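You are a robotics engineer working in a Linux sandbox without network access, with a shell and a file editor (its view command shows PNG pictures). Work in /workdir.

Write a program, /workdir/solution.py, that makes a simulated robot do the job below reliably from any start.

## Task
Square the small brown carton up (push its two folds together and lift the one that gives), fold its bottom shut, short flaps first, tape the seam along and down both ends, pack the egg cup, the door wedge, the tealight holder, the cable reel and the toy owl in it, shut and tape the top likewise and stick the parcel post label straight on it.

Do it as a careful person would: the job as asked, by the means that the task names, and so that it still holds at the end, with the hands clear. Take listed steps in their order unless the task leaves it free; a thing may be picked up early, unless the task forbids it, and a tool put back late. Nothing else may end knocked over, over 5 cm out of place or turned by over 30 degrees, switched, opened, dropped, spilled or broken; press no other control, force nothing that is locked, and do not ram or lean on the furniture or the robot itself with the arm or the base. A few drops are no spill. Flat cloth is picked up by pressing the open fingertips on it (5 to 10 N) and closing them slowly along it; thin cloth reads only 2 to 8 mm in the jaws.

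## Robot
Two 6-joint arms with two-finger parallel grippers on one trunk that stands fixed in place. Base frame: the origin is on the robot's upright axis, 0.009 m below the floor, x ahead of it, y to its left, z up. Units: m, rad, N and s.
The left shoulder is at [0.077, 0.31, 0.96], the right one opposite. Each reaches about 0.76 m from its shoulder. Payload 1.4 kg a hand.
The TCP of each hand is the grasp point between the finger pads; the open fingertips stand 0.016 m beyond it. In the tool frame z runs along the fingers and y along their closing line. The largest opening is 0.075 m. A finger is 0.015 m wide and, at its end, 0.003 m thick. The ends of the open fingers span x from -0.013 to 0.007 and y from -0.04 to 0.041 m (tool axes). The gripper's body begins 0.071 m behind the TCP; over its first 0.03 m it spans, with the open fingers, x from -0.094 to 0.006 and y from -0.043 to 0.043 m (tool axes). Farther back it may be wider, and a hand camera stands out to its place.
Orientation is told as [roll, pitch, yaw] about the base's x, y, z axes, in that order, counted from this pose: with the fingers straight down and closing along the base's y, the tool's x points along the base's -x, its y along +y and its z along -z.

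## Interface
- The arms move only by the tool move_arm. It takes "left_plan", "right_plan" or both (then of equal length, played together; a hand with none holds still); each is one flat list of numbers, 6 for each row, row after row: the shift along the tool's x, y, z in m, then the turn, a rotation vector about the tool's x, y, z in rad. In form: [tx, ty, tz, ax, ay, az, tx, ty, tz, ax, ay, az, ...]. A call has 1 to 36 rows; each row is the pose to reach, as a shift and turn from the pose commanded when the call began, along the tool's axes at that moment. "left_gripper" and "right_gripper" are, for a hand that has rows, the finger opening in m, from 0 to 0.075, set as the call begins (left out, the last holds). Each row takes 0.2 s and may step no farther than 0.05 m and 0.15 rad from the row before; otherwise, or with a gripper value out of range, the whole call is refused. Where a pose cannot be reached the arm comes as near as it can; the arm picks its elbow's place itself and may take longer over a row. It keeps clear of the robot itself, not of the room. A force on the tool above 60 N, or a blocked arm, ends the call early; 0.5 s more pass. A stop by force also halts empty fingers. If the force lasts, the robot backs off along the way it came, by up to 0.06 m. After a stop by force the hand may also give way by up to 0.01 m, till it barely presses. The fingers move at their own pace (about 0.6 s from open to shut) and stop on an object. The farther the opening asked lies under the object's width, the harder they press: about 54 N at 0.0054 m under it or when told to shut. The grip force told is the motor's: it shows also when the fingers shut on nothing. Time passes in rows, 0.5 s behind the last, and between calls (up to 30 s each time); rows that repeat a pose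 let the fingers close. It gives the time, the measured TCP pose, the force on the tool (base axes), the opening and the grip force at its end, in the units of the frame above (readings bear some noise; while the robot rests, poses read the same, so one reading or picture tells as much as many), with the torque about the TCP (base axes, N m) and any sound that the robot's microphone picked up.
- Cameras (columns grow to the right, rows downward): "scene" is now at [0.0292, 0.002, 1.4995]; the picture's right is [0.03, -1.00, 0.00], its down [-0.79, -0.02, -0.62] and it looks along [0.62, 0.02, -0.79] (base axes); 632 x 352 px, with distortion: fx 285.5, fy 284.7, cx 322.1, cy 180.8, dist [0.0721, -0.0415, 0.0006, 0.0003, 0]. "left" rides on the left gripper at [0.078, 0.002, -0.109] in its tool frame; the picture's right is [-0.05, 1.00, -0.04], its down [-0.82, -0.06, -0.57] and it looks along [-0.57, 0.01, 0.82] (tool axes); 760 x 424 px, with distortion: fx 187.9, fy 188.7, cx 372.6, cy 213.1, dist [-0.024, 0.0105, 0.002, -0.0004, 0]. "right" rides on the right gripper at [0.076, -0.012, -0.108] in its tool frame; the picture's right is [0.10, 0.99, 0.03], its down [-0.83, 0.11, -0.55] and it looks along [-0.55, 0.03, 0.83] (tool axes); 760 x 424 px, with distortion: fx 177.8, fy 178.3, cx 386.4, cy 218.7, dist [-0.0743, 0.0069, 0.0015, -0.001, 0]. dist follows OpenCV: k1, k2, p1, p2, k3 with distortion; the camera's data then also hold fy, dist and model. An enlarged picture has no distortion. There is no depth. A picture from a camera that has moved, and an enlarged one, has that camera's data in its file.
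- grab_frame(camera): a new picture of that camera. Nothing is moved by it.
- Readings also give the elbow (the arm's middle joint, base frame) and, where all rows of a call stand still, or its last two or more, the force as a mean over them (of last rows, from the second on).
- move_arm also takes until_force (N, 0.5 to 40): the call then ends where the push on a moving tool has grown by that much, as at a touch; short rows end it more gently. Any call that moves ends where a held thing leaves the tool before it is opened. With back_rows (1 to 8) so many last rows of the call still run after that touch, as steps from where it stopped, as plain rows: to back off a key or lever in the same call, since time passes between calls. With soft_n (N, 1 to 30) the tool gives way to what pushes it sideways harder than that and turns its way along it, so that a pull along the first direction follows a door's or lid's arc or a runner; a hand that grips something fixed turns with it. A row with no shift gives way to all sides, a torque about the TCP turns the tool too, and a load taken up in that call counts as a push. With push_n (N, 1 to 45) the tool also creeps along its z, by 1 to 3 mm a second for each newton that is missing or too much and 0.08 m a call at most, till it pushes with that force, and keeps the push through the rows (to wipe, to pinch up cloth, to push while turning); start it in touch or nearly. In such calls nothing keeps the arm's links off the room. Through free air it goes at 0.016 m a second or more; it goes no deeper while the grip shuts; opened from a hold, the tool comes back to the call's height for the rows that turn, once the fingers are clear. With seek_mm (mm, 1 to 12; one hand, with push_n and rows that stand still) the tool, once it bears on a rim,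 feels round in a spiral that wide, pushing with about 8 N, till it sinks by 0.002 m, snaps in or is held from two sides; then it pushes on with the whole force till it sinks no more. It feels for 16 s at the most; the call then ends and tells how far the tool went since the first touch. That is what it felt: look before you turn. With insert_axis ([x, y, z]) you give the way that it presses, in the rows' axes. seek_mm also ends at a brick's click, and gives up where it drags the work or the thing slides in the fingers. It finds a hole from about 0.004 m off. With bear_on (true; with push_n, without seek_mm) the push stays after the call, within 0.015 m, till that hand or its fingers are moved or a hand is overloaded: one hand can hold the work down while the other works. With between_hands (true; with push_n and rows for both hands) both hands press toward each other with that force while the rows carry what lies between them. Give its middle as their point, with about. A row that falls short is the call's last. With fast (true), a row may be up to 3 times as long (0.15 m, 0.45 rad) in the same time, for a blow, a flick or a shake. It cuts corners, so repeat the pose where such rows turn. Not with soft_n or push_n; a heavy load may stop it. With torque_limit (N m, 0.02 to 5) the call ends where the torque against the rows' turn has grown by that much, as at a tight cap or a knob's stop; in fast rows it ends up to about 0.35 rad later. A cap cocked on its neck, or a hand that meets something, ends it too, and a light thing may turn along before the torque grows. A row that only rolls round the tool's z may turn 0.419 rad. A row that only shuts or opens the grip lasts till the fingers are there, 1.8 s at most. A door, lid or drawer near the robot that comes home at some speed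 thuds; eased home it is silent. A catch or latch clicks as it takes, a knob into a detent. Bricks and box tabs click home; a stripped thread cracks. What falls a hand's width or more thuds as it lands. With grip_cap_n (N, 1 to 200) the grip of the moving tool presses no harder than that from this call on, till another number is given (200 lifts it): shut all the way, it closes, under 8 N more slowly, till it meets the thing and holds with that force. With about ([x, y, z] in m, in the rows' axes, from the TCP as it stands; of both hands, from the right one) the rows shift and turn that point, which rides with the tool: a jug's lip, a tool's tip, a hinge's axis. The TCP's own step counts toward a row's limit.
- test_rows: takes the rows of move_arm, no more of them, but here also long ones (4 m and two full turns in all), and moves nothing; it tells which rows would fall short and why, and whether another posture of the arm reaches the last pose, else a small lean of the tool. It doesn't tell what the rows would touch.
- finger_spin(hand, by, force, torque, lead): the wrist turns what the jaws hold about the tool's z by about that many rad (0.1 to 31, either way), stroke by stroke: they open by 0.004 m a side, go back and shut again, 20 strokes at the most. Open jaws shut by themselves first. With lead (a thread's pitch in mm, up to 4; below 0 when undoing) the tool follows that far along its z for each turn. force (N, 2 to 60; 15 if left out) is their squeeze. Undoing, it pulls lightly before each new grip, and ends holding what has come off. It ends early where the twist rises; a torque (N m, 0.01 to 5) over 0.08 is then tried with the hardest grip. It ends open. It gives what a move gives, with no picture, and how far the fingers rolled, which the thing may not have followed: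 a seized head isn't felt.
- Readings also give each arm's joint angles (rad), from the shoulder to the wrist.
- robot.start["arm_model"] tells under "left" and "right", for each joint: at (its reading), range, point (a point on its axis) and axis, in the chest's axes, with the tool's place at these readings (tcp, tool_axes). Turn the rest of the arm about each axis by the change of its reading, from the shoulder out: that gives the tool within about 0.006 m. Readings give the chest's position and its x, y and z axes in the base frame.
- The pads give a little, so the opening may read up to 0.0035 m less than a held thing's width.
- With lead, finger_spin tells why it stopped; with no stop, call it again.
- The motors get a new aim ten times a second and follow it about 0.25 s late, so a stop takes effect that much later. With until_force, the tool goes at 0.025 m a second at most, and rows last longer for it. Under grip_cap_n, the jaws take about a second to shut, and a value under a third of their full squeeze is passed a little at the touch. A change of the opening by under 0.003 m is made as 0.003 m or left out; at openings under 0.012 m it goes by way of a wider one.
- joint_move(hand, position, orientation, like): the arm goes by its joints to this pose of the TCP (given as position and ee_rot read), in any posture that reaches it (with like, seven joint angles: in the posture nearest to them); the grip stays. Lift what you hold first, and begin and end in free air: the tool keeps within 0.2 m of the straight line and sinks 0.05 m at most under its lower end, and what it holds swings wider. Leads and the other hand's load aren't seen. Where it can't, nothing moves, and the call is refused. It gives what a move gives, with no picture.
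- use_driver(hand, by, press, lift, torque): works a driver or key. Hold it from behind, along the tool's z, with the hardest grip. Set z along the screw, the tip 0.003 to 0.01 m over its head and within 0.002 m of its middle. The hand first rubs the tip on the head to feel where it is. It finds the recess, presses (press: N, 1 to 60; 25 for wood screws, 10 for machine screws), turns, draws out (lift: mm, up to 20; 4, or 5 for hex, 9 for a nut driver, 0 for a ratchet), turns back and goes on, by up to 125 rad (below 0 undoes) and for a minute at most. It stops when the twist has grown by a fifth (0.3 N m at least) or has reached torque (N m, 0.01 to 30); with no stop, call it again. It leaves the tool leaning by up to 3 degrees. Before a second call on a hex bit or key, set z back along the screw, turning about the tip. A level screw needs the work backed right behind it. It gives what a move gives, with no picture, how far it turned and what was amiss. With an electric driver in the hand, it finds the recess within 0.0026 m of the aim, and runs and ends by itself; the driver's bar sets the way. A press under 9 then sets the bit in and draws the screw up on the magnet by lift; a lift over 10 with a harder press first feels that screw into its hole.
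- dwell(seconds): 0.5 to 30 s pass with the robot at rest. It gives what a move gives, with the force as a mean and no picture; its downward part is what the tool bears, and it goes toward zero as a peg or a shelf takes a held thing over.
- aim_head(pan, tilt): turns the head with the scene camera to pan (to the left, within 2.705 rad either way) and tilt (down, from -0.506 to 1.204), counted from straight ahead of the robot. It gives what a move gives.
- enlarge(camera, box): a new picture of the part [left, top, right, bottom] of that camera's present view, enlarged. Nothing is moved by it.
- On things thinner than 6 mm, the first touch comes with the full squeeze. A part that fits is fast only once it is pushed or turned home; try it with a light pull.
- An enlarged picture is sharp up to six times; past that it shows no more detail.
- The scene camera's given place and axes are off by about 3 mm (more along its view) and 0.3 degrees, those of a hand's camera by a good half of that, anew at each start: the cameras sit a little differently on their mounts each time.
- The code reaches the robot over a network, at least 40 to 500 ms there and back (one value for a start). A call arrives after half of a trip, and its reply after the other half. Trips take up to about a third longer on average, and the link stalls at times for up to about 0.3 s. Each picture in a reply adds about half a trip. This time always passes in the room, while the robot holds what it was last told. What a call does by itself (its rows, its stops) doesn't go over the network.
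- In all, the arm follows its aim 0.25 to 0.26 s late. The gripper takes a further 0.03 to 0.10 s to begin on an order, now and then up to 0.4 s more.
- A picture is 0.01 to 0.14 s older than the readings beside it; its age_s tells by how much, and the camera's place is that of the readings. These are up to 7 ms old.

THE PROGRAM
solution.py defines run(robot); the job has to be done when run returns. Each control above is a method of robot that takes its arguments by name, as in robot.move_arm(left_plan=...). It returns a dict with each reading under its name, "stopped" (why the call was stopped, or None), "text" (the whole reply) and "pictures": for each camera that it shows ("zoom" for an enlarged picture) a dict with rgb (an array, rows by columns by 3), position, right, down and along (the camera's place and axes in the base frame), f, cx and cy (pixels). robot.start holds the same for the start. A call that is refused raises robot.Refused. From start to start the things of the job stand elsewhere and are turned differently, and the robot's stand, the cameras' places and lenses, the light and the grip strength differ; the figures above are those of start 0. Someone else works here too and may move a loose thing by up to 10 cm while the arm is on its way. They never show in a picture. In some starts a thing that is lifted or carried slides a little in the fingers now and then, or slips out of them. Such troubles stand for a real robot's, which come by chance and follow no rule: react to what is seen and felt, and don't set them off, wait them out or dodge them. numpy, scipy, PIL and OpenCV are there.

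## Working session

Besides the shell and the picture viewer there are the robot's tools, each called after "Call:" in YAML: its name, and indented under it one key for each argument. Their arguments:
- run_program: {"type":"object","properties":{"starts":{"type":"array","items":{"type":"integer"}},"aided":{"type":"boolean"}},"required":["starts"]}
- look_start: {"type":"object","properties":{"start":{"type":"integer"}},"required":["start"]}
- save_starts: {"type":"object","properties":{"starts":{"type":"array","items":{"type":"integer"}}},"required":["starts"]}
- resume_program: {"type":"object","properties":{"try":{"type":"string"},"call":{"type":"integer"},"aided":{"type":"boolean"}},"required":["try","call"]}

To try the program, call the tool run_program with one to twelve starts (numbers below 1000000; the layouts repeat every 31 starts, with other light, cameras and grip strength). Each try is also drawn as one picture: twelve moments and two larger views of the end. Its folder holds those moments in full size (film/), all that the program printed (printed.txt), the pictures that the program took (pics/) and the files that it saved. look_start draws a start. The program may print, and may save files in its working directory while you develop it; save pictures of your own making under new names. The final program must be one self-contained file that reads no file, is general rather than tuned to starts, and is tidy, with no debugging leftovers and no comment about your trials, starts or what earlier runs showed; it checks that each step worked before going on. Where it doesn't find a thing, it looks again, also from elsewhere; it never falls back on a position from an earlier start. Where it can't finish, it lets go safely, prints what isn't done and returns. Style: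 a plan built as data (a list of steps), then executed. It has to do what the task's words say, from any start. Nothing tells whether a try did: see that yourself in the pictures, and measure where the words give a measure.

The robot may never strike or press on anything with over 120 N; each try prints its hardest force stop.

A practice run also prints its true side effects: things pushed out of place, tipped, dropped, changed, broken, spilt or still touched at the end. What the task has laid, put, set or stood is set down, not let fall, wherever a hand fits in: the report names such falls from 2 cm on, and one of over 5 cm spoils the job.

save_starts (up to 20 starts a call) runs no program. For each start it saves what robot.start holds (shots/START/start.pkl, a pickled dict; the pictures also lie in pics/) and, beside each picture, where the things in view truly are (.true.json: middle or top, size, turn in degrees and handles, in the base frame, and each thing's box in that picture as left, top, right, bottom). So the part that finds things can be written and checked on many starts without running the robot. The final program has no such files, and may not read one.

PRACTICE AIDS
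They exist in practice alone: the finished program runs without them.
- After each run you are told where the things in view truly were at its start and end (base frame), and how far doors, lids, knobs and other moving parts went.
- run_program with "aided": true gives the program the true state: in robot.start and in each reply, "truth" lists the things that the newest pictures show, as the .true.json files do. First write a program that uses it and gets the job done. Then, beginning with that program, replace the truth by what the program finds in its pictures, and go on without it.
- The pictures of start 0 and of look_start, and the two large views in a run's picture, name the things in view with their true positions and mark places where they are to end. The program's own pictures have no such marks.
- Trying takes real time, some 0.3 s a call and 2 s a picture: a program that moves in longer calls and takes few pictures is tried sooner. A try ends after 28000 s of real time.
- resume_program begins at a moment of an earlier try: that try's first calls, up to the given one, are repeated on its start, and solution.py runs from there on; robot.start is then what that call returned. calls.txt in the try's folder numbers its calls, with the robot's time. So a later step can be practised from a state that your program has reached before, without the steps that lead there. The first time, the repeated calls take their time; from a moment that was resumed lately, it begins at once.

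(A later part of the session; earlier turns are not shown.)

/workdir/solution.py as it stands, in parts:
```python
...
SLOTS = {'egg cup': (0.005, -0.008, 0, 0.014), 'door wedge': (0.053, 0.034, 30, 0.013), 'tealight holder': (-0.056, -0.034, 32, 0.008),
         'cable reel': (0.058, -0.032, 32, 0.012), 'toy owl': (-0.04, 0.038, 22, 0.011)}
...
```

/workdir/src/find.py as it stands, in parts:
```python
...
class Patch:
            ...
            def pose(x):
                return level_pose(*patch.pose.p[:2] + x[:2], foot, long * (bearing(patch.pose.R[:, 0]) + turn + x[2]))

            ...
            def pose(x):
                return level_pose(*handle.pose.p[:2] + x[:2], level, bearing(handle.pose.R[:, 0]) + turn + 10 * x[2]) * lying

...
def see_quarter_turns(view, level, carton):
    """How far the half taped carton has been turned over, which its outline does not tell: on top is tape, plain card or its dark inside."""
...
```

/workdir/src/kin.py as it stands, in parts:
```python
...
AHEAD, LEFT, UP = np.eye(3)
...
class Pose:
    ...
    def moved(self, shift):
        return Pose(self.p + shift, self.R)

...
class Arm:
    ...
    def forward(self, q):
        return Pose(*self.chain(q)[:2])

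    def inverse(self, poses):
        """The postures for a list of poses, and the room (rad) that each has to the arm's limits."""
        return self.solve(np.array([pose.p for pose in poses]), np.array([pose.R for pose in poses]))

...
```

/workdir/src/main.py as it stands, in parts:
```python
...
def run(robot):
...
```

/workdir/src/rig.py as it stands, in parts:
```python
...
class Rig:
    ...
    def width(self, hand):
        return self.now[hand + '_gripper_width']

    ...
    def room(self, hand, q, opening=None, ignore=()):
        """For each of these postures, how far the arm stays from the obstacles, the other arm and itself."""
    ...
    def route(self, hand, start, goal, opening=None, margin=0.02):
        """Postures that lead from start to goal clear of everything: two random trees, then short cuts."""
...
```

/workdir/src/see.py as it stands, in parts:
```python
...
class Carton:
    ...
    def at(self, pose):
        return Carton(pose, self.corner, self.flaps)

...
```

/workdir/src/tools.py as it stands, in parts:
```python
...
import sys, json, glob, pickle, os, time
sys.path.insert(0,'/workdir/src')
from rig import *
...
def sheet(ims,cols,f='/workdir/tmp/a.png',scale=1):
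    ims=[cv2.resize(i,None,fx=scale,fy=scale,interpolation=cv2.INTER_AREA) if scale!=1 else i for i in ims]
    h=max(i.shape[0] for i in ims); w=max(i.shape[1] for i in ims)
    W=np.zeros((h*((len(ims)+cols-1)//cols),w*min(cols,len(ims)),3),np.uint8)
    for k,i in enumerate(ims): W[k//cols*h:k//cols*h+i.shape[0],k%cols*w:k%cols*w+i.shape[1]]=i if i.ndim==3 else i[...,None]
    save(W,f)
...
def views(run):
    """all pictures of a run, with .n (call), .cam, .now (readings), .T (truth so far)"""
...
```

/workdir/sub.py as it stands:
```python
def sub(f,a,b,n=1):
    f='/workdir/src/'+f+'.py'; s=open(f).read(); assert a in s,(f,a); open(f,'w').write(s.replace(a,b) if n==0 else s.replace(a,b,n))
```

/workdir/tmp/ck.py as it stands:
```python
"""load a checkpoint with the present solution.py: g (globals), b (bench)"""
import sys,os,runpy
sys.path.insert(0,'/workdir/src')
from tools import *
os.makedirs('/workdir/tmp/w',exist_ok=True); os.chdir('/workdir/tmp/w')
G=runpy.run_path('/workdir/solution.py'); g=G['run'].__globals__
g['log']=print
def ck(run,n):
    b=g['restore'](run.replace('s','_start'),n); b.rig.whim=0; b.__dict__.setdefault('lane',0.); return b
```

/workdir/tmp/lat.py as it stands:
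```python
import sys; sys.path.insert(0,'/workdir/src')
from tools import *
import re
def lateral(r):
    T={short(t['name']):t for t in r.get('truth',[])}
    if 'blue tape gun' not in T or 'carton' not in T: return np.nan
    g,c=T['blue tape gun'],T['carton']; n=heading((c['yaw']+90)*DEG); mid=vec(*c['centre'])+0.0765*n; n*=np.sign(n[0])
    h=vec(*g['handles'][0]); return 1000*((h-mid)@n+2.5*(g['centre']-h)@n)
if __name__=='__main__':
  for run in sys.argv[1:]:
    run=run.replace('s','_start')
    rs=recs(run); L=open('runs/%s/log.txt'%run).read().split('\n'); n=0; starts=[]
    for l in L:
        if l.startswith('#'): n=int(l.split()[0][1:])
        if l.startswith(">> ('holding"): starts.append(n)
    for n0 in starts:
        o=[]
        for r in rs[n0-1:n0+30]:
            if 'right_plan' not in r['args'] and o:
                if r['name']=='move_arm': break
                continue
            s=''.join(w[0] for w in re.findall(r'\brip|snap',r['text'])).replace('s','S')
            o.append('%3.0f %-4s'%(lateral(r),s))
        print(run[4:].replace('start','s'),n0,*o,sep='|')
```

```bash
cd /workdir && for s in 0 1 3 4 6 10 11 12 14 16; do python3 tmp/lat.py 067s$s | cut -c1-90; done; awk '/===== tape the bottom seam from the other end attempt 0/{f=1} /XXXXX/{f=0} f' runs/067_start9/log.txt | grep '^>>\|^held\|^aside\|^grasp' | cut -c1-150
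```

```text
s0|252|  5     |  1 r   | -1 r   |  3 r   | -0 r   |  4 rrr |  2 S   
s0|325|  5     | -0 r   | -4 r   |  1 r   |  4 r   |  2 rrr |  2 S   
s1|238|  8     |  5 r   |  6 r   |  8 r   |  3 r   |  7 rrr |  4 S   
s1|309| 12     |  3 r   |  3 r   |  4 r   | -2 r   |  3 rrr |  1 S   
s3|226|  5     |  0 r   |  2 r   | -1 r   | -3 r   |  5 rrr |  3 S   
s3|297|  8     |  7 r   |  7 r   |  5 r   |  3 r   |  0 rrr |  2 S   
s3|666|161     |157 r   |155 r   |152 r   |154 r   |154 rrr |154 S   
s3|752|-133     |-146 r   |-148 r   |-145 r   |-150 r   |-150 rrr |-153 S   
s4|266|  3     | -6 r   | -5 r   | -3 r   | -8 r   | -1     |  1 rrr |  4 S   
s4|337|  7     | -0 r   |  2 r   |  7 r   | -1 r   |  3 rrr |  7 S   
s4|692|151     |154 r   |159 r   |162 rr  |157     |154 rrr |162 S   
s4|762|-153     |-146 r   |-148 r   |-143 rr  |-154     |-151 rrr |-148 S   
s6|247|  0     |  2 r   |  3 r   |  4 r   |  3 r   |  2 rrr |  4 S   
s6|317|  3     |  2 r   |  1 r   |  2 rr  | -0     |  2 rrr |  4 S   
s6|673|156     |157 r   |159 r   |159 r   |155 r   |159 rrr |162 S   
s6|748|-152     |-151 r   |-148 r   |-152 rr  |-153     |-151 rrr |-145 S   
s10|226|  3     |  4 r   |  3 r   |  1 rr  | -2     |  1 rrr |  4 S   
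s10|295|  5     |  2 r   |  3 r   |  2 rr  | -6     |  2 rrr |  3 S   
s10|614|156     |158 r   |159 r   |159 rr  |154     |153 rrr |156 S   
s10|684|-147     |-148 r   |-147 r   |-143 r   |-154 r   |-151 rrr |-145 S   
s11|236|  6     | -2 r   |  1 r   |  1 rr  | -7     |  3 rrr |  1 S   
s11|308| 10     |  3 r   |  7 r   |  2 rr  | -2     |  4 rrr |  2 S   
s11|671|156     |153 r   |155 r   |157 rr  |151     |154 rrr |154 S   
s11|742|-143     |-154 r   |-150 r   |-148 r   |-154 r   |-155 rrr |-155 S   
s12|238|  2     |-13 r   | -5 r   | -5 rr  |  2 r   | -3 rrr |-33 S   
s12|323|  8     |-11 r   | -9 r   | -6 r   |-12 r   | -2     |  3 rrr | -3 S   
s12|736|165     |159 r   |165     |132     | 84     | 75 S   
s12|784|156     |159 r   |170 rSr |157 Sr  |163 r   |158 r   |156 rrr |153 S   
s12|863|-153     |-152 r   |-144 rSr |-153 Sr  |-149 r   |-150 rrr |-155 S   
s14|262|  2     | -2 r   |  5 r   |  7 rr  | -2     |  6 rrr |  2 S   
s14|333|  2     | -2 r   |  2 r   |  5 rr  |  2     |  4 rrr | -0 S   
s14|743|160     |153 r   |155 rSr |162 Sr  |158 r   |158 rrr |156 S   
s14|783|160     |155 r   |160 rSr |159 Sr  |155 r   |158 rrr |153 S   
s14|863|-143     |-149 r   |-147 rSr |-144 Sr  |-149 r   |-146 rrr |-150 S   
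s16|358|  2     |  9 r   | 12 r   |  6 rr  | 10     |  0     |  4 rrr |  1 S   
s16|438|  6     | -2 r   | -1 r   | -4 rr  | -6     |  1     |  6 rrr | -2 S   
s16|835|157     |166 r   |172 r   |165 rr  |167     |160     |158 rrr |155 S   
s16|918|-150     |-157 r   |-151 r   |-153 r   |-155 r   |-150 rrr |-156 S   
grasp [-7.7 -3.9  0.5] 0.009
>> ('holding', array([-0.0788, -0.0036, -0.0065])) [ -0.4   0.6 -20.6] [-1.7  0.1  1. ] [0.442, -0.279, 0.86] 87.0 90 bbf:90 btf:0? bw:92 fbf:90 ftf:0
held [-111.   -0.    0.  109.   -0.    0.] 0.72
>> [ 0.1249  0.0013 -0.028 ] [ -0.1  -0.8 -20.2] [ 2.   6.9 -1.9] [0.442, -0.278, 0.86] 87.0 90 bbf:90 btf:0? bw:92 fbf:90 ftf:0? lbf:90 ltf:0? lw:87?
>> [ 0.1258  0.0014 -0.0515] [ -0.1  -0.8 -20.2] [ 2.2  6.8 -1.5] [0.442, -0.278, 0.86] 87.0 90 bbf:90 btf:0? bw:92 fbf:90 ftf:0? lbf:90 ltf:0? lw:87?
>> [0.1061 0.0081 0.0297] [ -0.2   1.3 -21.3] [ 2.1  0.5 -4.3] [0.446, -0.274, 0.86] 89.0 90 bbf:90 btf:0? bw:92 fbf:90 ftf:0? lbf:90 ltf:0? lw:87? rb
held [-112.    1.    0.  108.    7.    0.] 0.60
>> [0.097  0.0043 0.013 ] [ -0.1   0.5 -21.4] [  5.5   1.2 -13.7] [0.446, -0.274, 0.86] 89.0 90 bbf:90 btf:0? bw:92 fbf:90 ftf:0? lbf:90 ltf:0? lw:87?
aside -5 lane -2
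>> [-0.0284  0.0142  0.0133] [ -0.1   0.5 -21.4] [ 0.1  1.2 -8.5] [0.446, -0.274, 0.86] 89.0 90 bbf:90 btf:0 bw:92 fbf:90 ftf:0 lbf:90 ltf:0? lw:87 rb
>> [-0.0073  0.0095  0.1507] [ -0.2   1.3 -21.3] [ 1.1  1.4 -2.2] [0.446, -0.274, 0.86] 89.0 90 bbf:90 btf:0 bw:92 fbf:90 ftf:0 lbf:90 ltf:0? lw:87 rb
```

```bash
cd /workdir && cat > tmp/vc.py <<'E'
"""vc.py cols run:n:cam ... -> crop around the tape colour, enlarged"""
import sys; sys.path.insert(0,'/workdir/src')
from tools import *
cols=int(sys.argv[1]); ims=[]; C={}
for a in sys.argv[2:]:
    run,n,*cam=a.split(':'); run=run.replace('s','_start'); n=int(n)
    vs=C.setdefault(run,None) or views(run); C[run]=vs
    vs=[v for v in vs if not cam or v.cam[0]==cam[0]]
    v=[v for v in vs if v.n>=n][0] if n>0 else [v for v in vs if v.n<=-n][-1]
    h=cv2.cvtColor(v.rgb,cv2.COLOR_RGB2HSV); m=((abs(h[...,0].astype(int)-17)<8)&(h[...,1]>50)&(h[...,2]>60)).astype(np.uint8)
    m=cv2.morphologyEx(m,cv2.MORPH_OPEN,np.ones((15,15)))
    k,l,st,c=cv2.connectedComponentsWithStats(m); i=1+st[1:,4].argmax(); x,y,w,hh=st[i,:4]; s=int(max(w,hh)*0.6)
    im=cv2.getRectSubPix(v.rgb,(2*s,2*s),(float(x+w/2),float(y+hh/2)))
    im=cv2.resize(im,(300,300)); cv2.putText(im,'%s %d'%(run.split('start')[1],v.n),(3,14),0,.5,(255,255,0),1); ims.append(im)
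sheet(ims,cols); print('ok')
E
python3 tmp/vc.py 5 067s9:-346:r 067s9:-386:r 067s9:-470:r 067s9:500:r 067s9:830:r 067s9:910:r 067s14:752:r 067s14:795:r 067s14:875:r 067s12:800:r
```

```text
ok
```

View /workdir/tmp/a.png

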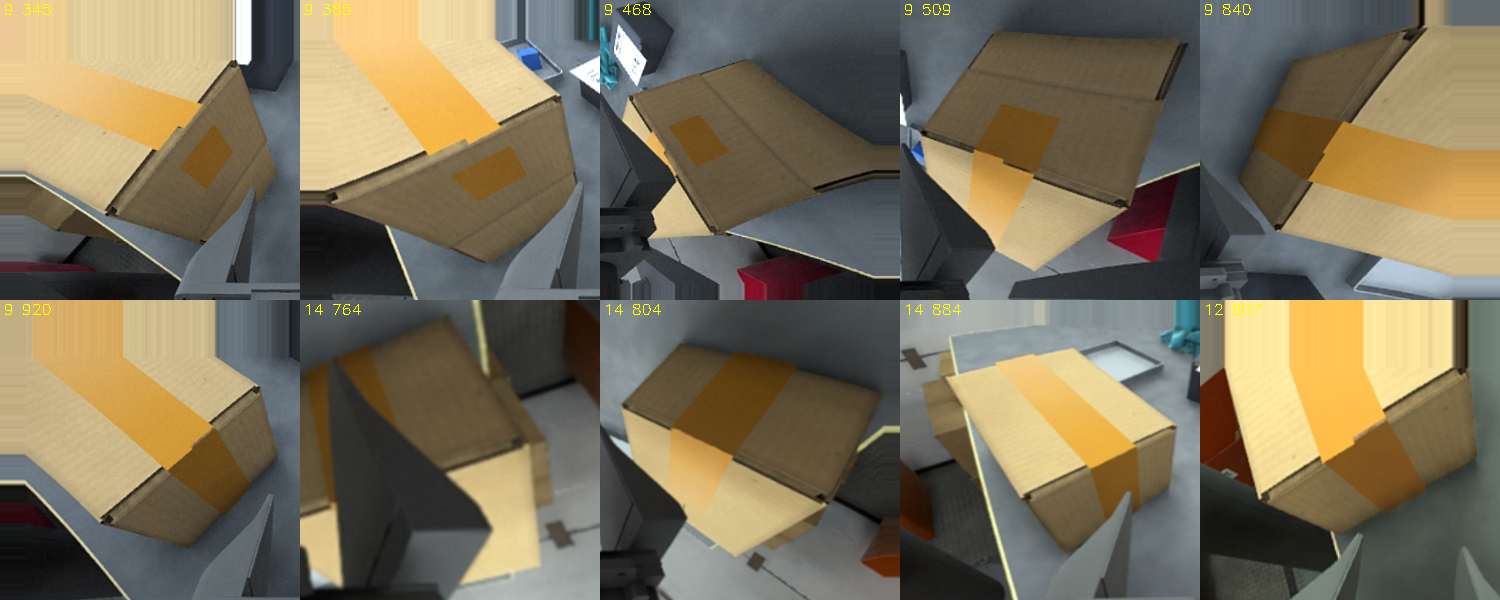

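```bash
cd /workdir && cat > tmp/e.py <<'E'
from sub import sub
sub('tape', "lid.at(np.vstack([end + 0.07 * LEFT, end - 0.07 * LEFT]))", "lid.at(np.vstack([end + y * LEFT for y in (-0.07, -0.02, 0, 0.02, 0.07)]))")
E
PYTHONPATH=. python3 tmp/e.py
./mk FAILS=14 && ./dry 1 25 2>&1 | tail -12
```

```text
1 sim 1005 s, cpu 44 s 
  gun_place r [0.44, -0.64, -106.0] 1.93 [0.9 0.9 0.3 1. ] 
  stand the carton bottom: XXXXX the right arm finds no free way call 97 
  stand the carton bottom: XXXXX the right arm finds no free way call 98 
  turn the carton over: AttributeError: 'int' object has no attribute 'rgb'
25 sim 983 s, cpu 20 s 
  turn the carton over: AttributeError: 'int' object has no attribute 'rgb'
```

```bash
cd /workdir && cat src/fake.py | cut -c1-220; cat dry; ./lg 067_start1 200 | awk '/===== stand the carton/{f=1} /===== lay the tape gun ready/{f=0} f' | head -20
```

```text
"""dry run of solution.py (dev build) with a kinematic stand-in: python3 src/fake.py START  (survey pictures of run 053, or checkpoint of RESUME)"""
import sys,os,runpy,pickle,glob,time,copy
sys.path.insert(0,'/workdir/src')
from tools import *
S=sys.argv[1]
class Fake:
    class Refused(Exception): pass
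    def __init__(s):
        s.start=start(int(S)%31); s.now=dict(s.start,truth=[],text='clock',stopped=None,pictures={})
    def put(s,h,p):
        q=ARM[h].inverse([p])[0][0]; d=ARM[h].side
        s.now[h+'_position']=list(p.p); s.now[h+'_ee_rot']=list(to_rpy(p.R)); s.now[h+'_joint angles']=[d*q[0],q[1],0,q[2],q[3],math.pi/2-d*q[4],-d*q[5]]
    def __getattr__(s,name):
        def f(**k):
            if name in('grab_frame','enlarge'): return dict(text='',pictures={'zoom' if name=='enlarge' else k['camera']:s.start['pictures'][k['camera']]})
            if name=='aim_head' and k['pan']>2: return
            rig=sys._getframe(1).f_locals['self']; s.now=dict(rig.now,truth=[],text='clock',stopped=None,pictures={})
            if name=='joint_move': s.put(k['hand'],Pose(k['position'],from_rpy(k['orientation'])))
            if name=='dwell': s.now['clock']+=k['seconds']
            if name=='move_arm':
                fr=sys._getframe(1); st={}
                while fr: st[fr.f_code.co_name]=fr; fr=fr.f_back
                for h in HANDS:
                    if h+'_plan' in k:
                        a=rig.arm[h]; s.put(h,ARM[h].forward(a.inverse([st['move'].f_locals['last'][h]])[0][0]-rig.offset[h])); n=len(k[h+'_plan'])/30
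                        if h+'_gripper' in k: s.now[h+'_gripper_width']=k[h+'_gripper'] or (st['take_up'].f_locals['width'] if 'take_up' in st else 0)
                s.now['clock']=round(s.now['clock']+n+.7,1)
            return s.now
        return f
os.makedirs('/workdir/tmp/fake'+S,exist_ok=True); os.chdir('/workdir/tmp/fake'+S)
G=runpy.run_path('/workdir/solution.py'); g=G['run'].__globals__; B=g['Bench']; W={'taped':-LEFT}
cks=sorted(f for f in glob.glob('/workdir/runs/*/ck_1?.pkl') if int(f.split('/')[3][:3])>=54 and int(f.split('start')[1].split('/')[0])%31==int(S)%31)
if cks and not g['RESUME']: g['RESUME']=(cks[-1].split('/')[3],int(cks[-1].split('ck_')[1][:-4]))
vs=None if g['RESUME'] or not os.path.exists('/workdir/runs/053_start'+S) or S=='23' else views('053_start'+S)
_look=g['Rig'].look
g['Rig'].look=lambda r,c,box=None: vs[0] if c=='scene' and vs else _look(r,c)
def view_of(b,p,half): W['b']=b; b.view=vs[{.8:5,.42:1,.3:2,.22:3,.35:4}.get(half,1)] if vs else 1; return b.view
B.view_of=view_of
if not vs and not g['RESUME']: print(S,'no data'); sys.exit()
def stub(name,f):
    real=g[name]; g[name]=lambda *a,**k: real(*a,**k) if W['b'].index==0 else f(W['b'],*a,**k)
stub('see_carton',lambda b,*a: b.shapes[0]); stub('see_gun',lambda b,*a: b.gun); stub('see_item',lambda b,v,l,n,f: b.items[n])
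stub('see_label',lambda b,v,l,h,*a: b.carton.lid() if len(a)<2 else None if 'label' in b.load.values() else b.label)
g['see_grasp']=lambda *a:a[-1]; g['fit_arm']=lambda *a:(np.zeros(15),1); g['compare']=lambda *a:0; g['true_item']=lambda *a:0
g['taped']=lambda v,l,lid,p: np.full(len(p),(lid.at(p).mean(0)-W['b'].carton.pose.p)@W['taped']>0)
g['see_ribbon']=lambda *a:0; stub('fit_carton',lambda b,v,l,c,*a,**k:(c,1))
def wrapf(name,f):
    real=g[name]
    def w(*a,**k): r=real(*a,**k); x=f(*a,**k); return r if x is None else x
    g[name]=w
wrapf('shove',lambda b,s,t,*r,**k: W.update(taped=rot(UP,t)@W['taped'])); wrapf('lay_strip',lambda b: W.update(taped=b.carton.pose.R[:,0])); wrapf('is_packed',lambda *a: True)
if os.environ.get('DROP'):
    def drop(b,*a):
        if not W.get('dropped'):
            x,y,yaw,f=map(float,os.environ['DROP'].split(',')); W['dropped']=1; b.gun=g['level_pose'](x,y,b.level,yaw*DEG)*g['GUN_SIDES'][int(f)]
    wrapf('lay_gun_ready',lambda b:None); _l=g['lay_gun_ready']; g['lay_gun_ready']=lambda b:(drop(b) if b.index>9 else 0,_l(b))
    wrapf('half_turn',drop); g['PLAN'][:]=[(s[0],g['half_turn']) if s[1].__name__=='half_turn' else s for s in g['PLAN']]
r=Fake(); t=time.time(); G['run'](r); print(S,'sim %.0f s, cpu %.0f s'%(r.now['clock'],time.time()-t))
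#!/bin/bash
# [LIM=steer limit CL=choice limit] dry [starts]: kinematic dry runs of solution.py; lists costly choices and failures
export OMP_NUM_THREADS=1 OPENBLAS_NUM_THREADS=1
S=${@:-$(seq 0 30)}
echo $S | tr ' ' '\n' | xargs -P2 -I{} sh -c 'rm -f /workdir/tmp/fake{}/log.txt; python3 /workdir/src/fake.py {} 2>&1 | tail -4 | cut -c1-150 > /workdir/tmp/dry{}.txt'
python3 - $S <<'P'
import sys,re,os
for s in sys.argv[1:]:
    last=open(f'tmp/dry{s}.txt').read().strip().split('\n')[-1]; out=[]; step=''
    if 'no data' in last: continue
    for l in open(f'tmp/fake{s}/log.txt'):
        l=re.sub(r'np.float64|\| -?180.0 -?0.0','',l.strip()); l=re.sub(r'(\.\d\d)\d+',r'\1',l); l=re.sub(r' +',' ',l)
        m=re.match(r'choose (?!grip_for).*?\] ([\d.]+)|squaring.* ([\d.]+)$|label plan \(+([\d.]+)',l)
        if l.startswith('====='): step=' '.join(l.split()[1:5])
        elif m and float(m.group(m.lastindex))>float(os.environ.get('CL',1.5)): out.append(l.replace('choose ',''))
        elif l.startswith('steer') and float(l.split()[1])>float(os.environ.get('LIM',20)) or re.search('^XXXXX|Error|^SOFT',l): out.append(step+': '+l)
    print(last.split(' sim')[0] if not out and ' sim' in last else last,*[chr(10)+'  '+o[:150] for o in list(dict.fromkeys(out))[:6]])
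P
===== stand the carton bottom up attempt 0 call 108 t 445.8 cpu 12
choose lead right [25, 65, 20, 1] 0.70
XXXXX the right arm finds no free way call 108
>> [-0.2 0 -0.1] [-0.1 0.1 -0.5] [0.425, -0.24, 0.74] -88.0 0
carton [0.423 -0.235 0.822] yaw -88.1 corner 93.1 [-1 1 0 2 1 1 0 0] share 0.91 cover 0.99 off [0 0 0]
 true [-1 5 77] -88.0 0
===== stand the carton bottom up attempt 1 call 110 t 445.8 cpu 21
choose lead right [25, 65, 20, 1] 0.84
XXXXX the right arm finds no free way call 110
>> [-0.2 0 -0.1] [-0.1 0.1 -0.5] [0.425, -0.24, 0.74] -88.0 0
carton [0.424 -0.235 0.822] yaw -88.1 corner 93.1 [-1 1 0 2 1 2 0 0] share 0.90 cover 0.99 off [0 0 0]
 true [-1 5 77] -88.0 0
===== stand the carton bottom up attempt 2 call 112 t 445.8 cpu 30
choose lead right [25, 65, 20, 1] 0.95
carton [0.423 -0.235 0.822] yaw -88.1 corner 93.1 [-1 1 0 2 1 1 -1 0] share 0.82 cover 0.99 off [0 0 0]
carton [0.440 -0.201 0.870] yaw -86.6 corner 92.5 [1 1 2 0 0 1 2 -3] share 0.95 cover 0.99 off [26 13 0]
 true [77 2 -1] -87.0 90
```

```bash
cd /workdir && python3 - <<'E'
s=open('src/fake.py').read()
if 'see_quarter_turns' not in s:
    s=s.replace("g['see_ribbon']=lambda *a:0;","g['see_quarter_turns']=lambda v,l,c: 1 if abs(c.pose.R[2,2])<.9 else 0 if c.flaps[1,3]>.8 else 2; g['see_ribbon']=lambda *a:0;")
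    open('src/fake.py','w').write(s)
E
cat > tmp/rt.py <<'E'
from ck import *
import time
b=ck('067s1',108); rig=b.rig
class Stop(Exception): pass
def travel(hand,goal,opening=None):
    global GO; GO=(hand,goal,opening); raise Stop
rig.travel=travel; rig.park=lambda *a:None
try: g['stand_up'](b,b.spot)
except Stop: pass
hand,goal,op=GO; arm=rig.arm[hand]
print(goal.p, rig.width(hand))
for name,d in (('up',UP),('right',-LEFT),('left',LEFT),('back',-goal.R[:,2])):
    q,s=arm.inverse([goal.moved(k*0.03*d) for k in range(7)]); print(name,np.round(rig.room(hand,q,0.05)*1000),np.round(s,2))
q=arm.inverse([rig.aim[hand],goal])[0]; print(np.round(q,2))
for k in range(6):
    t=time.time()
    try: print(len(rig.route(hand,q[0],q[1],0.05)),end=' ')
    except Exception as e: print('fail',end=' ')
    print('%.1f'%(time.time()-t))
E
cd tmp && python3 rt.py
```

```text
choose lead right [25, 65, 20, 1] 0.70
[ 0.2814 -0.2407  0.9116] 0.0502
up [17. 16. 40. 49. 62. 51. 42.] [0.25 0.32 0.4  0.41 0.41 0.41 0.41]
right [17. 18. 19. 20. 24. 25. 25.] [ 0.25  0.12 -0.01 -0.1  -0.17 -0.19 -0.2 ]
left [17. 17. 16. 15. 12. 25. 25.] [0.25 0.39 0.38 0.37 0.37 0.38 0.38]
back [ 17.   0. -13. -22. -26. -45. -62.] [ 0.25  0.36  0.39  0.34  0.12 -0.03 -0.16]
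[[-1.37 -0.02  1.79  1.37  0.    0.07]
 [ 1.03 -0.15  2.8   0.08 -1.12  0.61]]
fail 9.9
33 3.6
fail 9.2
fail 9.3
35 0.8
fail 9.1
```

```bash
cd /workdir && cat > tmp/e.py <<'E'
from sub import sub
sub('rig', """        random = self.random
""", """        def rising(end):
            \"\"\"The first branches lead straight up from an end, as far as the room does not shrink.\"\"\"
            arm = self.arm[hand]
            q, slack = arm.inverse([arm.forward(ends[end]).moved(z * UP) for z in np.linspace(0.015, 0.12, 8)])
            free = np.cumprod((slack > 0.05) & (self.room(hand, q, opening) > at_ends[end] - 0.001)).sum()
            return [[ends[end], *q[:count]] for count in range(free + 1)]

        random = self.random
""")
sub('rig', "trees, way = ([[start]], [[goal]]), [start", "trees, way = (rising(0), rising(1)), [start")
E
PYTHONPATH=. python3 tmp/e.py; ./mk FAILS=14 && (cd tmp && python3 rt.py | tail -6) && ./dry 1 25 0 16 17 18 20 21 22 24 26 27 2>&1 | tail -40
```

```text
fail 9.8
33 3.6
fail 9.5
fail 9.7
35 0.8
fail 9.4
1 sim 2143 s, cpu 70 s 
  gun_place r [0.44, -0.64, -106.0] 1.93 [0.9 0.9 0.3 1. ] 
  stand the carton bottom: XXXXX the right arm finds no free way call 97 
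  stand the carton bottom: XXXXX the right arm finds no free way call 98
25 sim 2172 s, cpu 50 s 
  label plan ((1.91), 'right', (1, 0), 28, (42, 180, -1, 0))
0 sim 2260 s, cpu 48 s 
  gun_place r [0.5, -0.56, -98.0] 6.61 [0.5 0.5 0.4 1. ] 
  slide l [50, 20] 2.73 [1.9 0.8 0. 0. ] 
  gun_place r [0.5, -0.56, -98.0] 2.76 [0.5 0.5 0.4 1. ] 
  label plan ((2.11), 'right', (1, 0), 36, (42, 180, -1, 0))
16 sim 2251 s, cpu 54 s 
  gun_place r [0.48, -0.58, -98.0] 5.03 [0.9 0.9 0.2 0.6]
18
20
24
26 sim 2183 s, cpu 50 s 
  label plan ((1.88), 'right', (1, 0), 36, (42, 180, -1, 0))
```

```bash
cd /workdir && grep -c rising solution.py; sed -i 's/k\*0.03\*d/k*0.0075*d/; s/for k in range(6):/for k in range(0):/' tmp/rt.py; cd tmp; python3 rt.py | grep up; grep -n 'def restore' -A14 ../src/dev.py
```

```text
2
up [17. 14. 12. 13. 16. 21. 27.] [0.25 0.27 0.28 0.3  0.32 0.34 0.36]
63:def restore(run, n):
64-    d = glob.glob('/workdir/runs/%s*' % run if 'start' not in run else '/workdir/runs/' + run)[0]
65-    k = max(k for k in (int(f.split('ck_')[1][:-4]) for f in glob.glob(d + '/ck_*')) if k <= n)
66-    state = _live(pickle.load(open(d + '/ck_%d.pkl' % k, 'rb'))); g = getattr(state, 'rig', state)
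67-    with open(d + '/rec.pkl', 'rb') as f:
68-        while g.n < n:
69-            r = pickle.load(f)
70-            if r['n'] <= k: continue
71-            g.n = r['n']
72-            if 'left_position' in r: g.now = r
73-            for t in r.get('truth', []): g.T[_short(t['name'])] = dict(t, n=g.n)
74-            for h in HANDS:
75-                if h + '_plan' in r['args']:
76-                    w = r['args'][h + '_plan'][-6:]; g.aim[h] = Aim(g.pose(h))
77-                    g.sent[h] = g.reading(h) if r['stopped'] or 'out of reach' in r['text'] else Pose(*r['sent'][h]) * Pose(w[:3], rotv(w[3:]))
```

```bash
cd /workdir && cat > tmp/e.py <<'E'
from sub import sub
sub('rig', "> at_ends[end] - 0.001)", "> min(at_ends[end], 0.008))")
sub('rig', "as far as the room does not shrink", "as far as there is room")
E
PYTHONPATH=. python3 tmp/e.py; ./mk FAILS=14; sed -i 's/for k in range(0):/for k in range(6):/' tmp/rt.py; (cd tmp; python3 rt.py | tail -6); cat tmp/dry18.txt; tail -5 tmp/fake18/log.txt | cut -c1-200
```

```text
30 0.3
32 0.2
31 0.2
31 0.2
30 0.3
32 0.3
The parcel is packed, taped and labelled.
18 sim 2054 s, cpu 49 s
     r [0.4743 -0.5513 0.7651 | 0.0 15.0 -139.0] F[-0.1, -0.3, -0.2] w0.0560
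#567 move_arm t=2050.0 
     r [0.4743 -0.5513 0.8421 | 0.0 15.0 -139.0] F[-0.1, -0.3, -0.2] w0.0560
#568 move_arm t=2054.5 
     r [0.1000 -0.5200 1.0000 | 0.0 0.0 -74.5] F[-0.1, -0.3, -0.2] w0.0560
```

Call:
run_program:
  starts: [0,1,25,16,17,18,20,21,22,24,26,27]
  aided: true

```text
start 0: the program ran to its end; ended at 1858 s after 651 calls; force stops 0; side effects: none; picture: runs/068_start0/film.png
truly, at the start (base frame, m): small brown carton middle [0.521, -0.143, 0.751], turned -82.0 degrees; egg cup middle [0.568, 0.104, 0.775], turned 25.0 degrees; small brown carton inside top [0.477, -0.149, 0.827], turned -82.0 degrees; door wedge middle [0.442, 0.177, 0.767], turned 55.0 degrees; tealight holder middle [0.473, 0.108, 0.767], turned -14.0 degrees; cable reel middle [0.508, 0.167, 0.765], turned -167.0 degrees; toy owl middle [0.519, 0.07, 0.772], turned 157.0 degrees; parcel post label middle [0.753, -0.106, 0.824], turned -77.0 degrees; small brown carton left bottom flap middle [0.432, -0.12, 0.757], turned to 0.0 degrees (shut 90.0, open 0.0); small brown carton front bottom flap middle [0.433, -0.155, 0.751], turned to 0.0 degrees (shut 90.0, open 0.0); small brown carton back bottom flap middle [0.453, -0.303, 0.76], turned to 0.0 degrees (shut 90.0, open 0.0); small brown carton left wall middle [0.516, -0.108, 0.757], turned to 2.0 degrees (shut 90.0, open 0.0); small brown carton back wall middle [0.541, -0.291, 0.76], turned to 178.0 degrees (shut 90.0, open 0.0); small brown carton left top flap middle [0.601, -0.097, 0.757], turned to 0.0 degrees (shut 90.0, open 0.0); small brown carton front top flap middle [0.609, -0.131, 0.751], turned to 0.0 degrees (shut 90.0, open 0.0); small brown carton back top flap middle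 [0.629, -0.279, 0.76], turned to 0.0 degrees (shut 90.0, open 0.0)
truly, at the end (base frame, m): small brown carton middle [0.39, -0.306, 0.801], turned 92.0 degrees; egg cup middle [0.459, -0.306, 0.775], turned 116.0 degrees; door wedge middle [0.503, -0.359, 0.771], turned -89.0 degrees; tealight holder middle [0.442, -0.249, 0.771], turned 66.0 degrees; cable reel middle [0.575, -0.155, 0.761], turned 159.0 degrees; toy owl middle [0.519, 0.07, 0.772], turned 157.0 degrees; parcel post label middle [0.753, -0.106, 0.824], turned -77.0 degrees; small brown carton front top flap middle [0.39, -0.306, 0.89], turned to 1.0 degrees (shut 90.0, open 0.0); small brown carton left top flap middle [0.471, -0.418, 0.886], turned to -1.4 degrees (shut 90.0, open 0.0); small brown carton left wall middle [0.471, -0.417, 0.801], turned to 91.9 degrees (shut 90.0, open 0.0)
truly, parts that move: small brown carton left bottom flap turns from 90 (shut) to 0 (open) degrees: 0 at the start, 0 to 151 on the way, 90 at the end; small brown carton front bottom flap turns from 90 (shut) to 0 (open) degrees: 0 at the start, -1.4 to 90.4 on the way, 90.3 at the end; small brown carton back bottom flap turns from 90 (shut) to 0 (open) degrees: 0 at the start, -17.6 to 90.4 on the way, 90.3 at the end; small brown carton left wall turns from 90 (shut) to 0 (open) degrees: 2 at the start, 2 to 135 on the way, 91.9 at the end; small brown carton back wall turns from 90 (shut) to 0 (open) degrees: 178 at the start, 45 to 178 on the way, 88.1 at the end; small brown carton left top flap turns from 90 (shut) to 0 (open) degrees: 0 at the start, -1.5 to 0 on the way, -1.4 at the end; small brown carton front top flap turns from 90 (shut) to 0 (open) degrees: 0 at the start, -0.7 to 1.5 on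 the way, 1 at the end; small brown carton back top flap turns from 90 (shut) to 0 (open) degrees: 0 at the start, -8.7 to 1.2 on the way, -1.4 at the end
fold the short bottom flaps: the carton has been moved
pack the cable reel: the cable reel is not in the hand
pack the cable reel: the cable reel is not in the hand
pack the cable reel: the cable reel is not in the hand
pack the cable reel: the cable reel is not in the hand
pack the cable reel: the cable reel is not in the hand
pack the cable reel: the cable reel is not in the hand
pack the cable reel: the cable reel is not in the hand
pack the cable reel: the cable reel is not in the hand
Not done: pack the cable reel; pack the toy owl; fold the short top flaps; fold the long top flaps; tape the top seam from one end; turn the carton end for end; tape the top seam from the other end; stick the label on; put the tape gun back.

start 1: the program ran to its end; ended at 2546 s after 796 calls; force stops 0; side effects: none; picture: runs/068_start1/film.png
truly, at the start (base frame, m): small brown carton middle [0.458, -0.255, 0.74], turned -80.0 degrees; egg cup middle [0.513, 0.153, 0.764], turned 84.0 degrees; small brown carton inside top [0.414, -0.263, 0.817], turned -80.0 degrees; door wedge middle [0.48, -0.01, 0.759], turned -159.0 degrees; tealight holder middle [0.507, 0.082, 0.758], turned -23.0 degrees; cable reel middle [0.441, 0.051, 0.755], turned 36.0 degrees; toy owl middle [0.43, 0.13, 0.763], turned 103.0 degrees; parcel post label middle [0.761, -0.164, 0.813], turned -97.0 degrees; small brown carton left bottom flap middle [0.368, -0.235, 0.746], turned to 0.0 degrees (shut 90.0, open 0.0); small brown carton front bottom flap middle [0.37, -0.27, 0.74], turned to 0.0 degrees (shut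 90.0, open 0.0); small brown carton left wall middle [0.452, -0.221, 0.746], turned to 2.0 degrees (shut 90.0, open 0.0); small brown carton back bottom flap middle [0.396, -0.418, 0.749], turned to 0.0 degrees (shut 90.0, open 0.0); small brown carton left top flap middle [0.536, -0.206, 0.746], turned to 0.0 degrees (shut 90.0, open 0.0); small brown carton back wall middle [0.484, -0.403, 0.749], turned to 178.0 degrees (shut 90.0, open 0.0); small brown carton front top flap middle [0.545, -0.24, 0.74], turned to 0.0 degrees (shut 90.0, open 0.0); small brown carton back top flap middle [0.571, -0.388, 0.749], turned to 0.0 degrees (shut 90.0, open 0.0)
truly, at the end (base frame, m): small brown carton middle [0.528, -0.208, 0.791], turned -86.0 degrees; toy owl middle [0.431, -0.268, 0.766], turned 7.0 degrees; parcel post label middle [0.417, -0.202, 0.843], turned 5.0 degrees
truly, parts that move: small brown carton left bottom flap turns from 90 (shut) to 0 (open) degrees: 0 at the start, -0.6 to 162.3 on the way, 89.7 at the end; small brown carton front bottom flap turns from 90 (shut) to 0 (open) degrees: 0 at the start, -0.6 to 90.8 on the way, 90 at the end; small brown carton left wall turns from 90 (shut) to 0 (open) degrees: 2 at the start, 2 to 135 on the way, 91.1 at the end; small brown carton back bottom flap turns from 90 (shut) to 0 (open) degrees: 0 at the start, -16.5 to 90.8 on the way, 90 at the end; small brown carton left top flap turns from 90 (shut) to 0 (open) degrees: 0 at the start, 0 to 141.1 on the way, 90 at the end; small brown carton back wall turns from 90 (shut) to 0 (open) degrees: 178 at the start, 45 to 178 on the way, 88.9 at the end; small brown carton front top flap turns from 90 (shut) to 0 (open) degrees: 0 at the start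, -0.9 to 90.3 on the way, 90.1 at the end; small brown carton back top flap turns from 90 (shut) to 0 (open) degrees: 0 at the start, -14.6 to 90.4 on the way, 90.3 at the end
fold the long top flaps: a fingertip has slipped off its flap
The parcel is packed, taped and labelled.

start 25: the program ran to its end; ended at 1619 s after 497 calls; force stops 0; side effects: none; picture: runs/068_start25/film.png
truly, at the start (base frame, m): small brown carton middle [0.502, -0.166, 0.738], turned -102.0 degrees; egg cup middle [0.568, 0.148, 0.762], turned -91.0 degrees; small brown carton inside top [0.459, -0.156, 0.815], turned -102.0 degrees; door wedge middle [0.62, 0.126, 0.758], turned -123.0 degrees; tealight holder middle [0.48, 0.115, 0.757], turned -164.0 degrees; cable reel middle [0.538, 0.093, 0.753], turned -146.0 degrees; toy owl middle [0.479, 0.214, 0.759], turned 14.0 degrees; parcel post label middle [0.753, -0.085, 0.812], turned -91.0 degrees; small brown carton front bottom flap middle [0.416, -0.147, 0.738], turned to 0.0 degrees (shut 90.0, open 0.0); small brown carton left bottom flap middle [0.427, -0.114, 0.745], turned to 0.0 degrees (shut 90.0, open 0.0); small brown carton back bottom flap middle [0.385, -0.294, 0.747], turned to 0.0 degrees (shut 90.0, open 0.0); order tray middle [0.55, 0.131, 0.744], turned 72.0 degrees; small brown carton left wall middle [0.51, -0.131, 0.745], turned to 2.0 degrees (shut 90.0, open 0.0); small brown carton back wall middle [0.472, -0.312, 0.747], turned to 178.0 degrees (shut 90.0, open 0.0); small brown carton left top flap middle [0.593, -0.149, 0.745], turned to 0.0 degrees (shut 90.0, open 0.0); small brown carton front top flap middle [0.589, -0.184, 0.738], turned to 0.0 degrees (shut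 90.0, open 0.0)
truly, at the end (base frame, m): small brown carton middle [0.585, -0.234, 0.777], turned 98.0 degrees; egg cup middle [0.568, 0.148, 0.762], turned -91.0 degrees; small brown carton inside top [0.672, -0.222, 0.79], turned 98.0 degrees; door wedge middle [0.62, 0.126, 0.758], turned -123.0 degrees; tealight holder middle [0.48, 0.115, 0.757], turned -164.0 degrees; cable reel middle [0.538, 0.093, 0.753], turned -146.0 degrees; toy owl middle [0.479, 0.214, 0.759], turned 14.0 degrees; parcel post label middle [0.753, -0.085, 0.812], turned -91.0 degrees
truly, parts that move: small brown carton front bottom flap turns from 90 (shut) to 0 (open) degrees: 0 at the start, -2.1 to 90.7 on the way, 90.3 at the end; small brown carton left bottom flap turns from 90 (shut) to 0 (open) degrees: 0 at the start, -1.1 to 148.6 on the way, 90 at the end; small brown carton back bottom flap turns from 90 (shut) to 0 (open) degrees: 0 at the start, -16.4 to 90.8 on the way, 90.3 at the end; small brown carton left wall turns from 90 (shut) to 0 (open) degrees: 2 at the start, 2 to 135 on the way, 90.1 at the end; small brown carton back wall turns from 90 (shut) to 0 (open) degrees: 178 at the start, 45 to 178 on the way, 89.9 at the end; small brown carton left top flap turns from 90 (shut) to 0 (open) degrees: 0 at the start, 0 to 2.5 on the way, 1.4 at the end; small brown carton front top flap turns from 90 (shut) to 0 (open) degrees: 0 at the start, -0.9 to 2.3 on the way, 1 at the end; small brown carton back top flap turns from 90 (shut) to 0 (open) degrees: 0 at the start, -0.3 to 3.4 on the way, 1.2 at the end
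fold the long bottom flaps: the move was stopped: out of reach
turn the carton over: the carton has not turned over
solution.py:833: RuntimeWarning: invalid value encountered in cast
  corners = (16 * ((view.project(box.corners()) + 0.5) / shrink - 0.5)).astype(np.int32)
turn the carton over: the carton is not to be seen
turn the carton over: the carton is not to be seen
turn the carton over: the carton is not to be seen
turn the carton over: the carton is not to be seen
turn the carton over: the carton is not to be seen
turn the carton over: the carton is not to be seen
turn the carton over: the carton is not to be seen
Not done: turn the carton over; pack the egg cup; pack the door wedge; pack the tealight holder; pack the cable reel; pack the toy owl; fold the short top flaps; fold the long top flaps; tape the top seam from one end; turn the carton end for end; tape the top seam from the other end; stick the label on; put the tape gun back.

start 16: the program ran to its end; ended at 1354 s after 446 calls; force stops 0; side effects: none; picture: runs/068_start16/film.png
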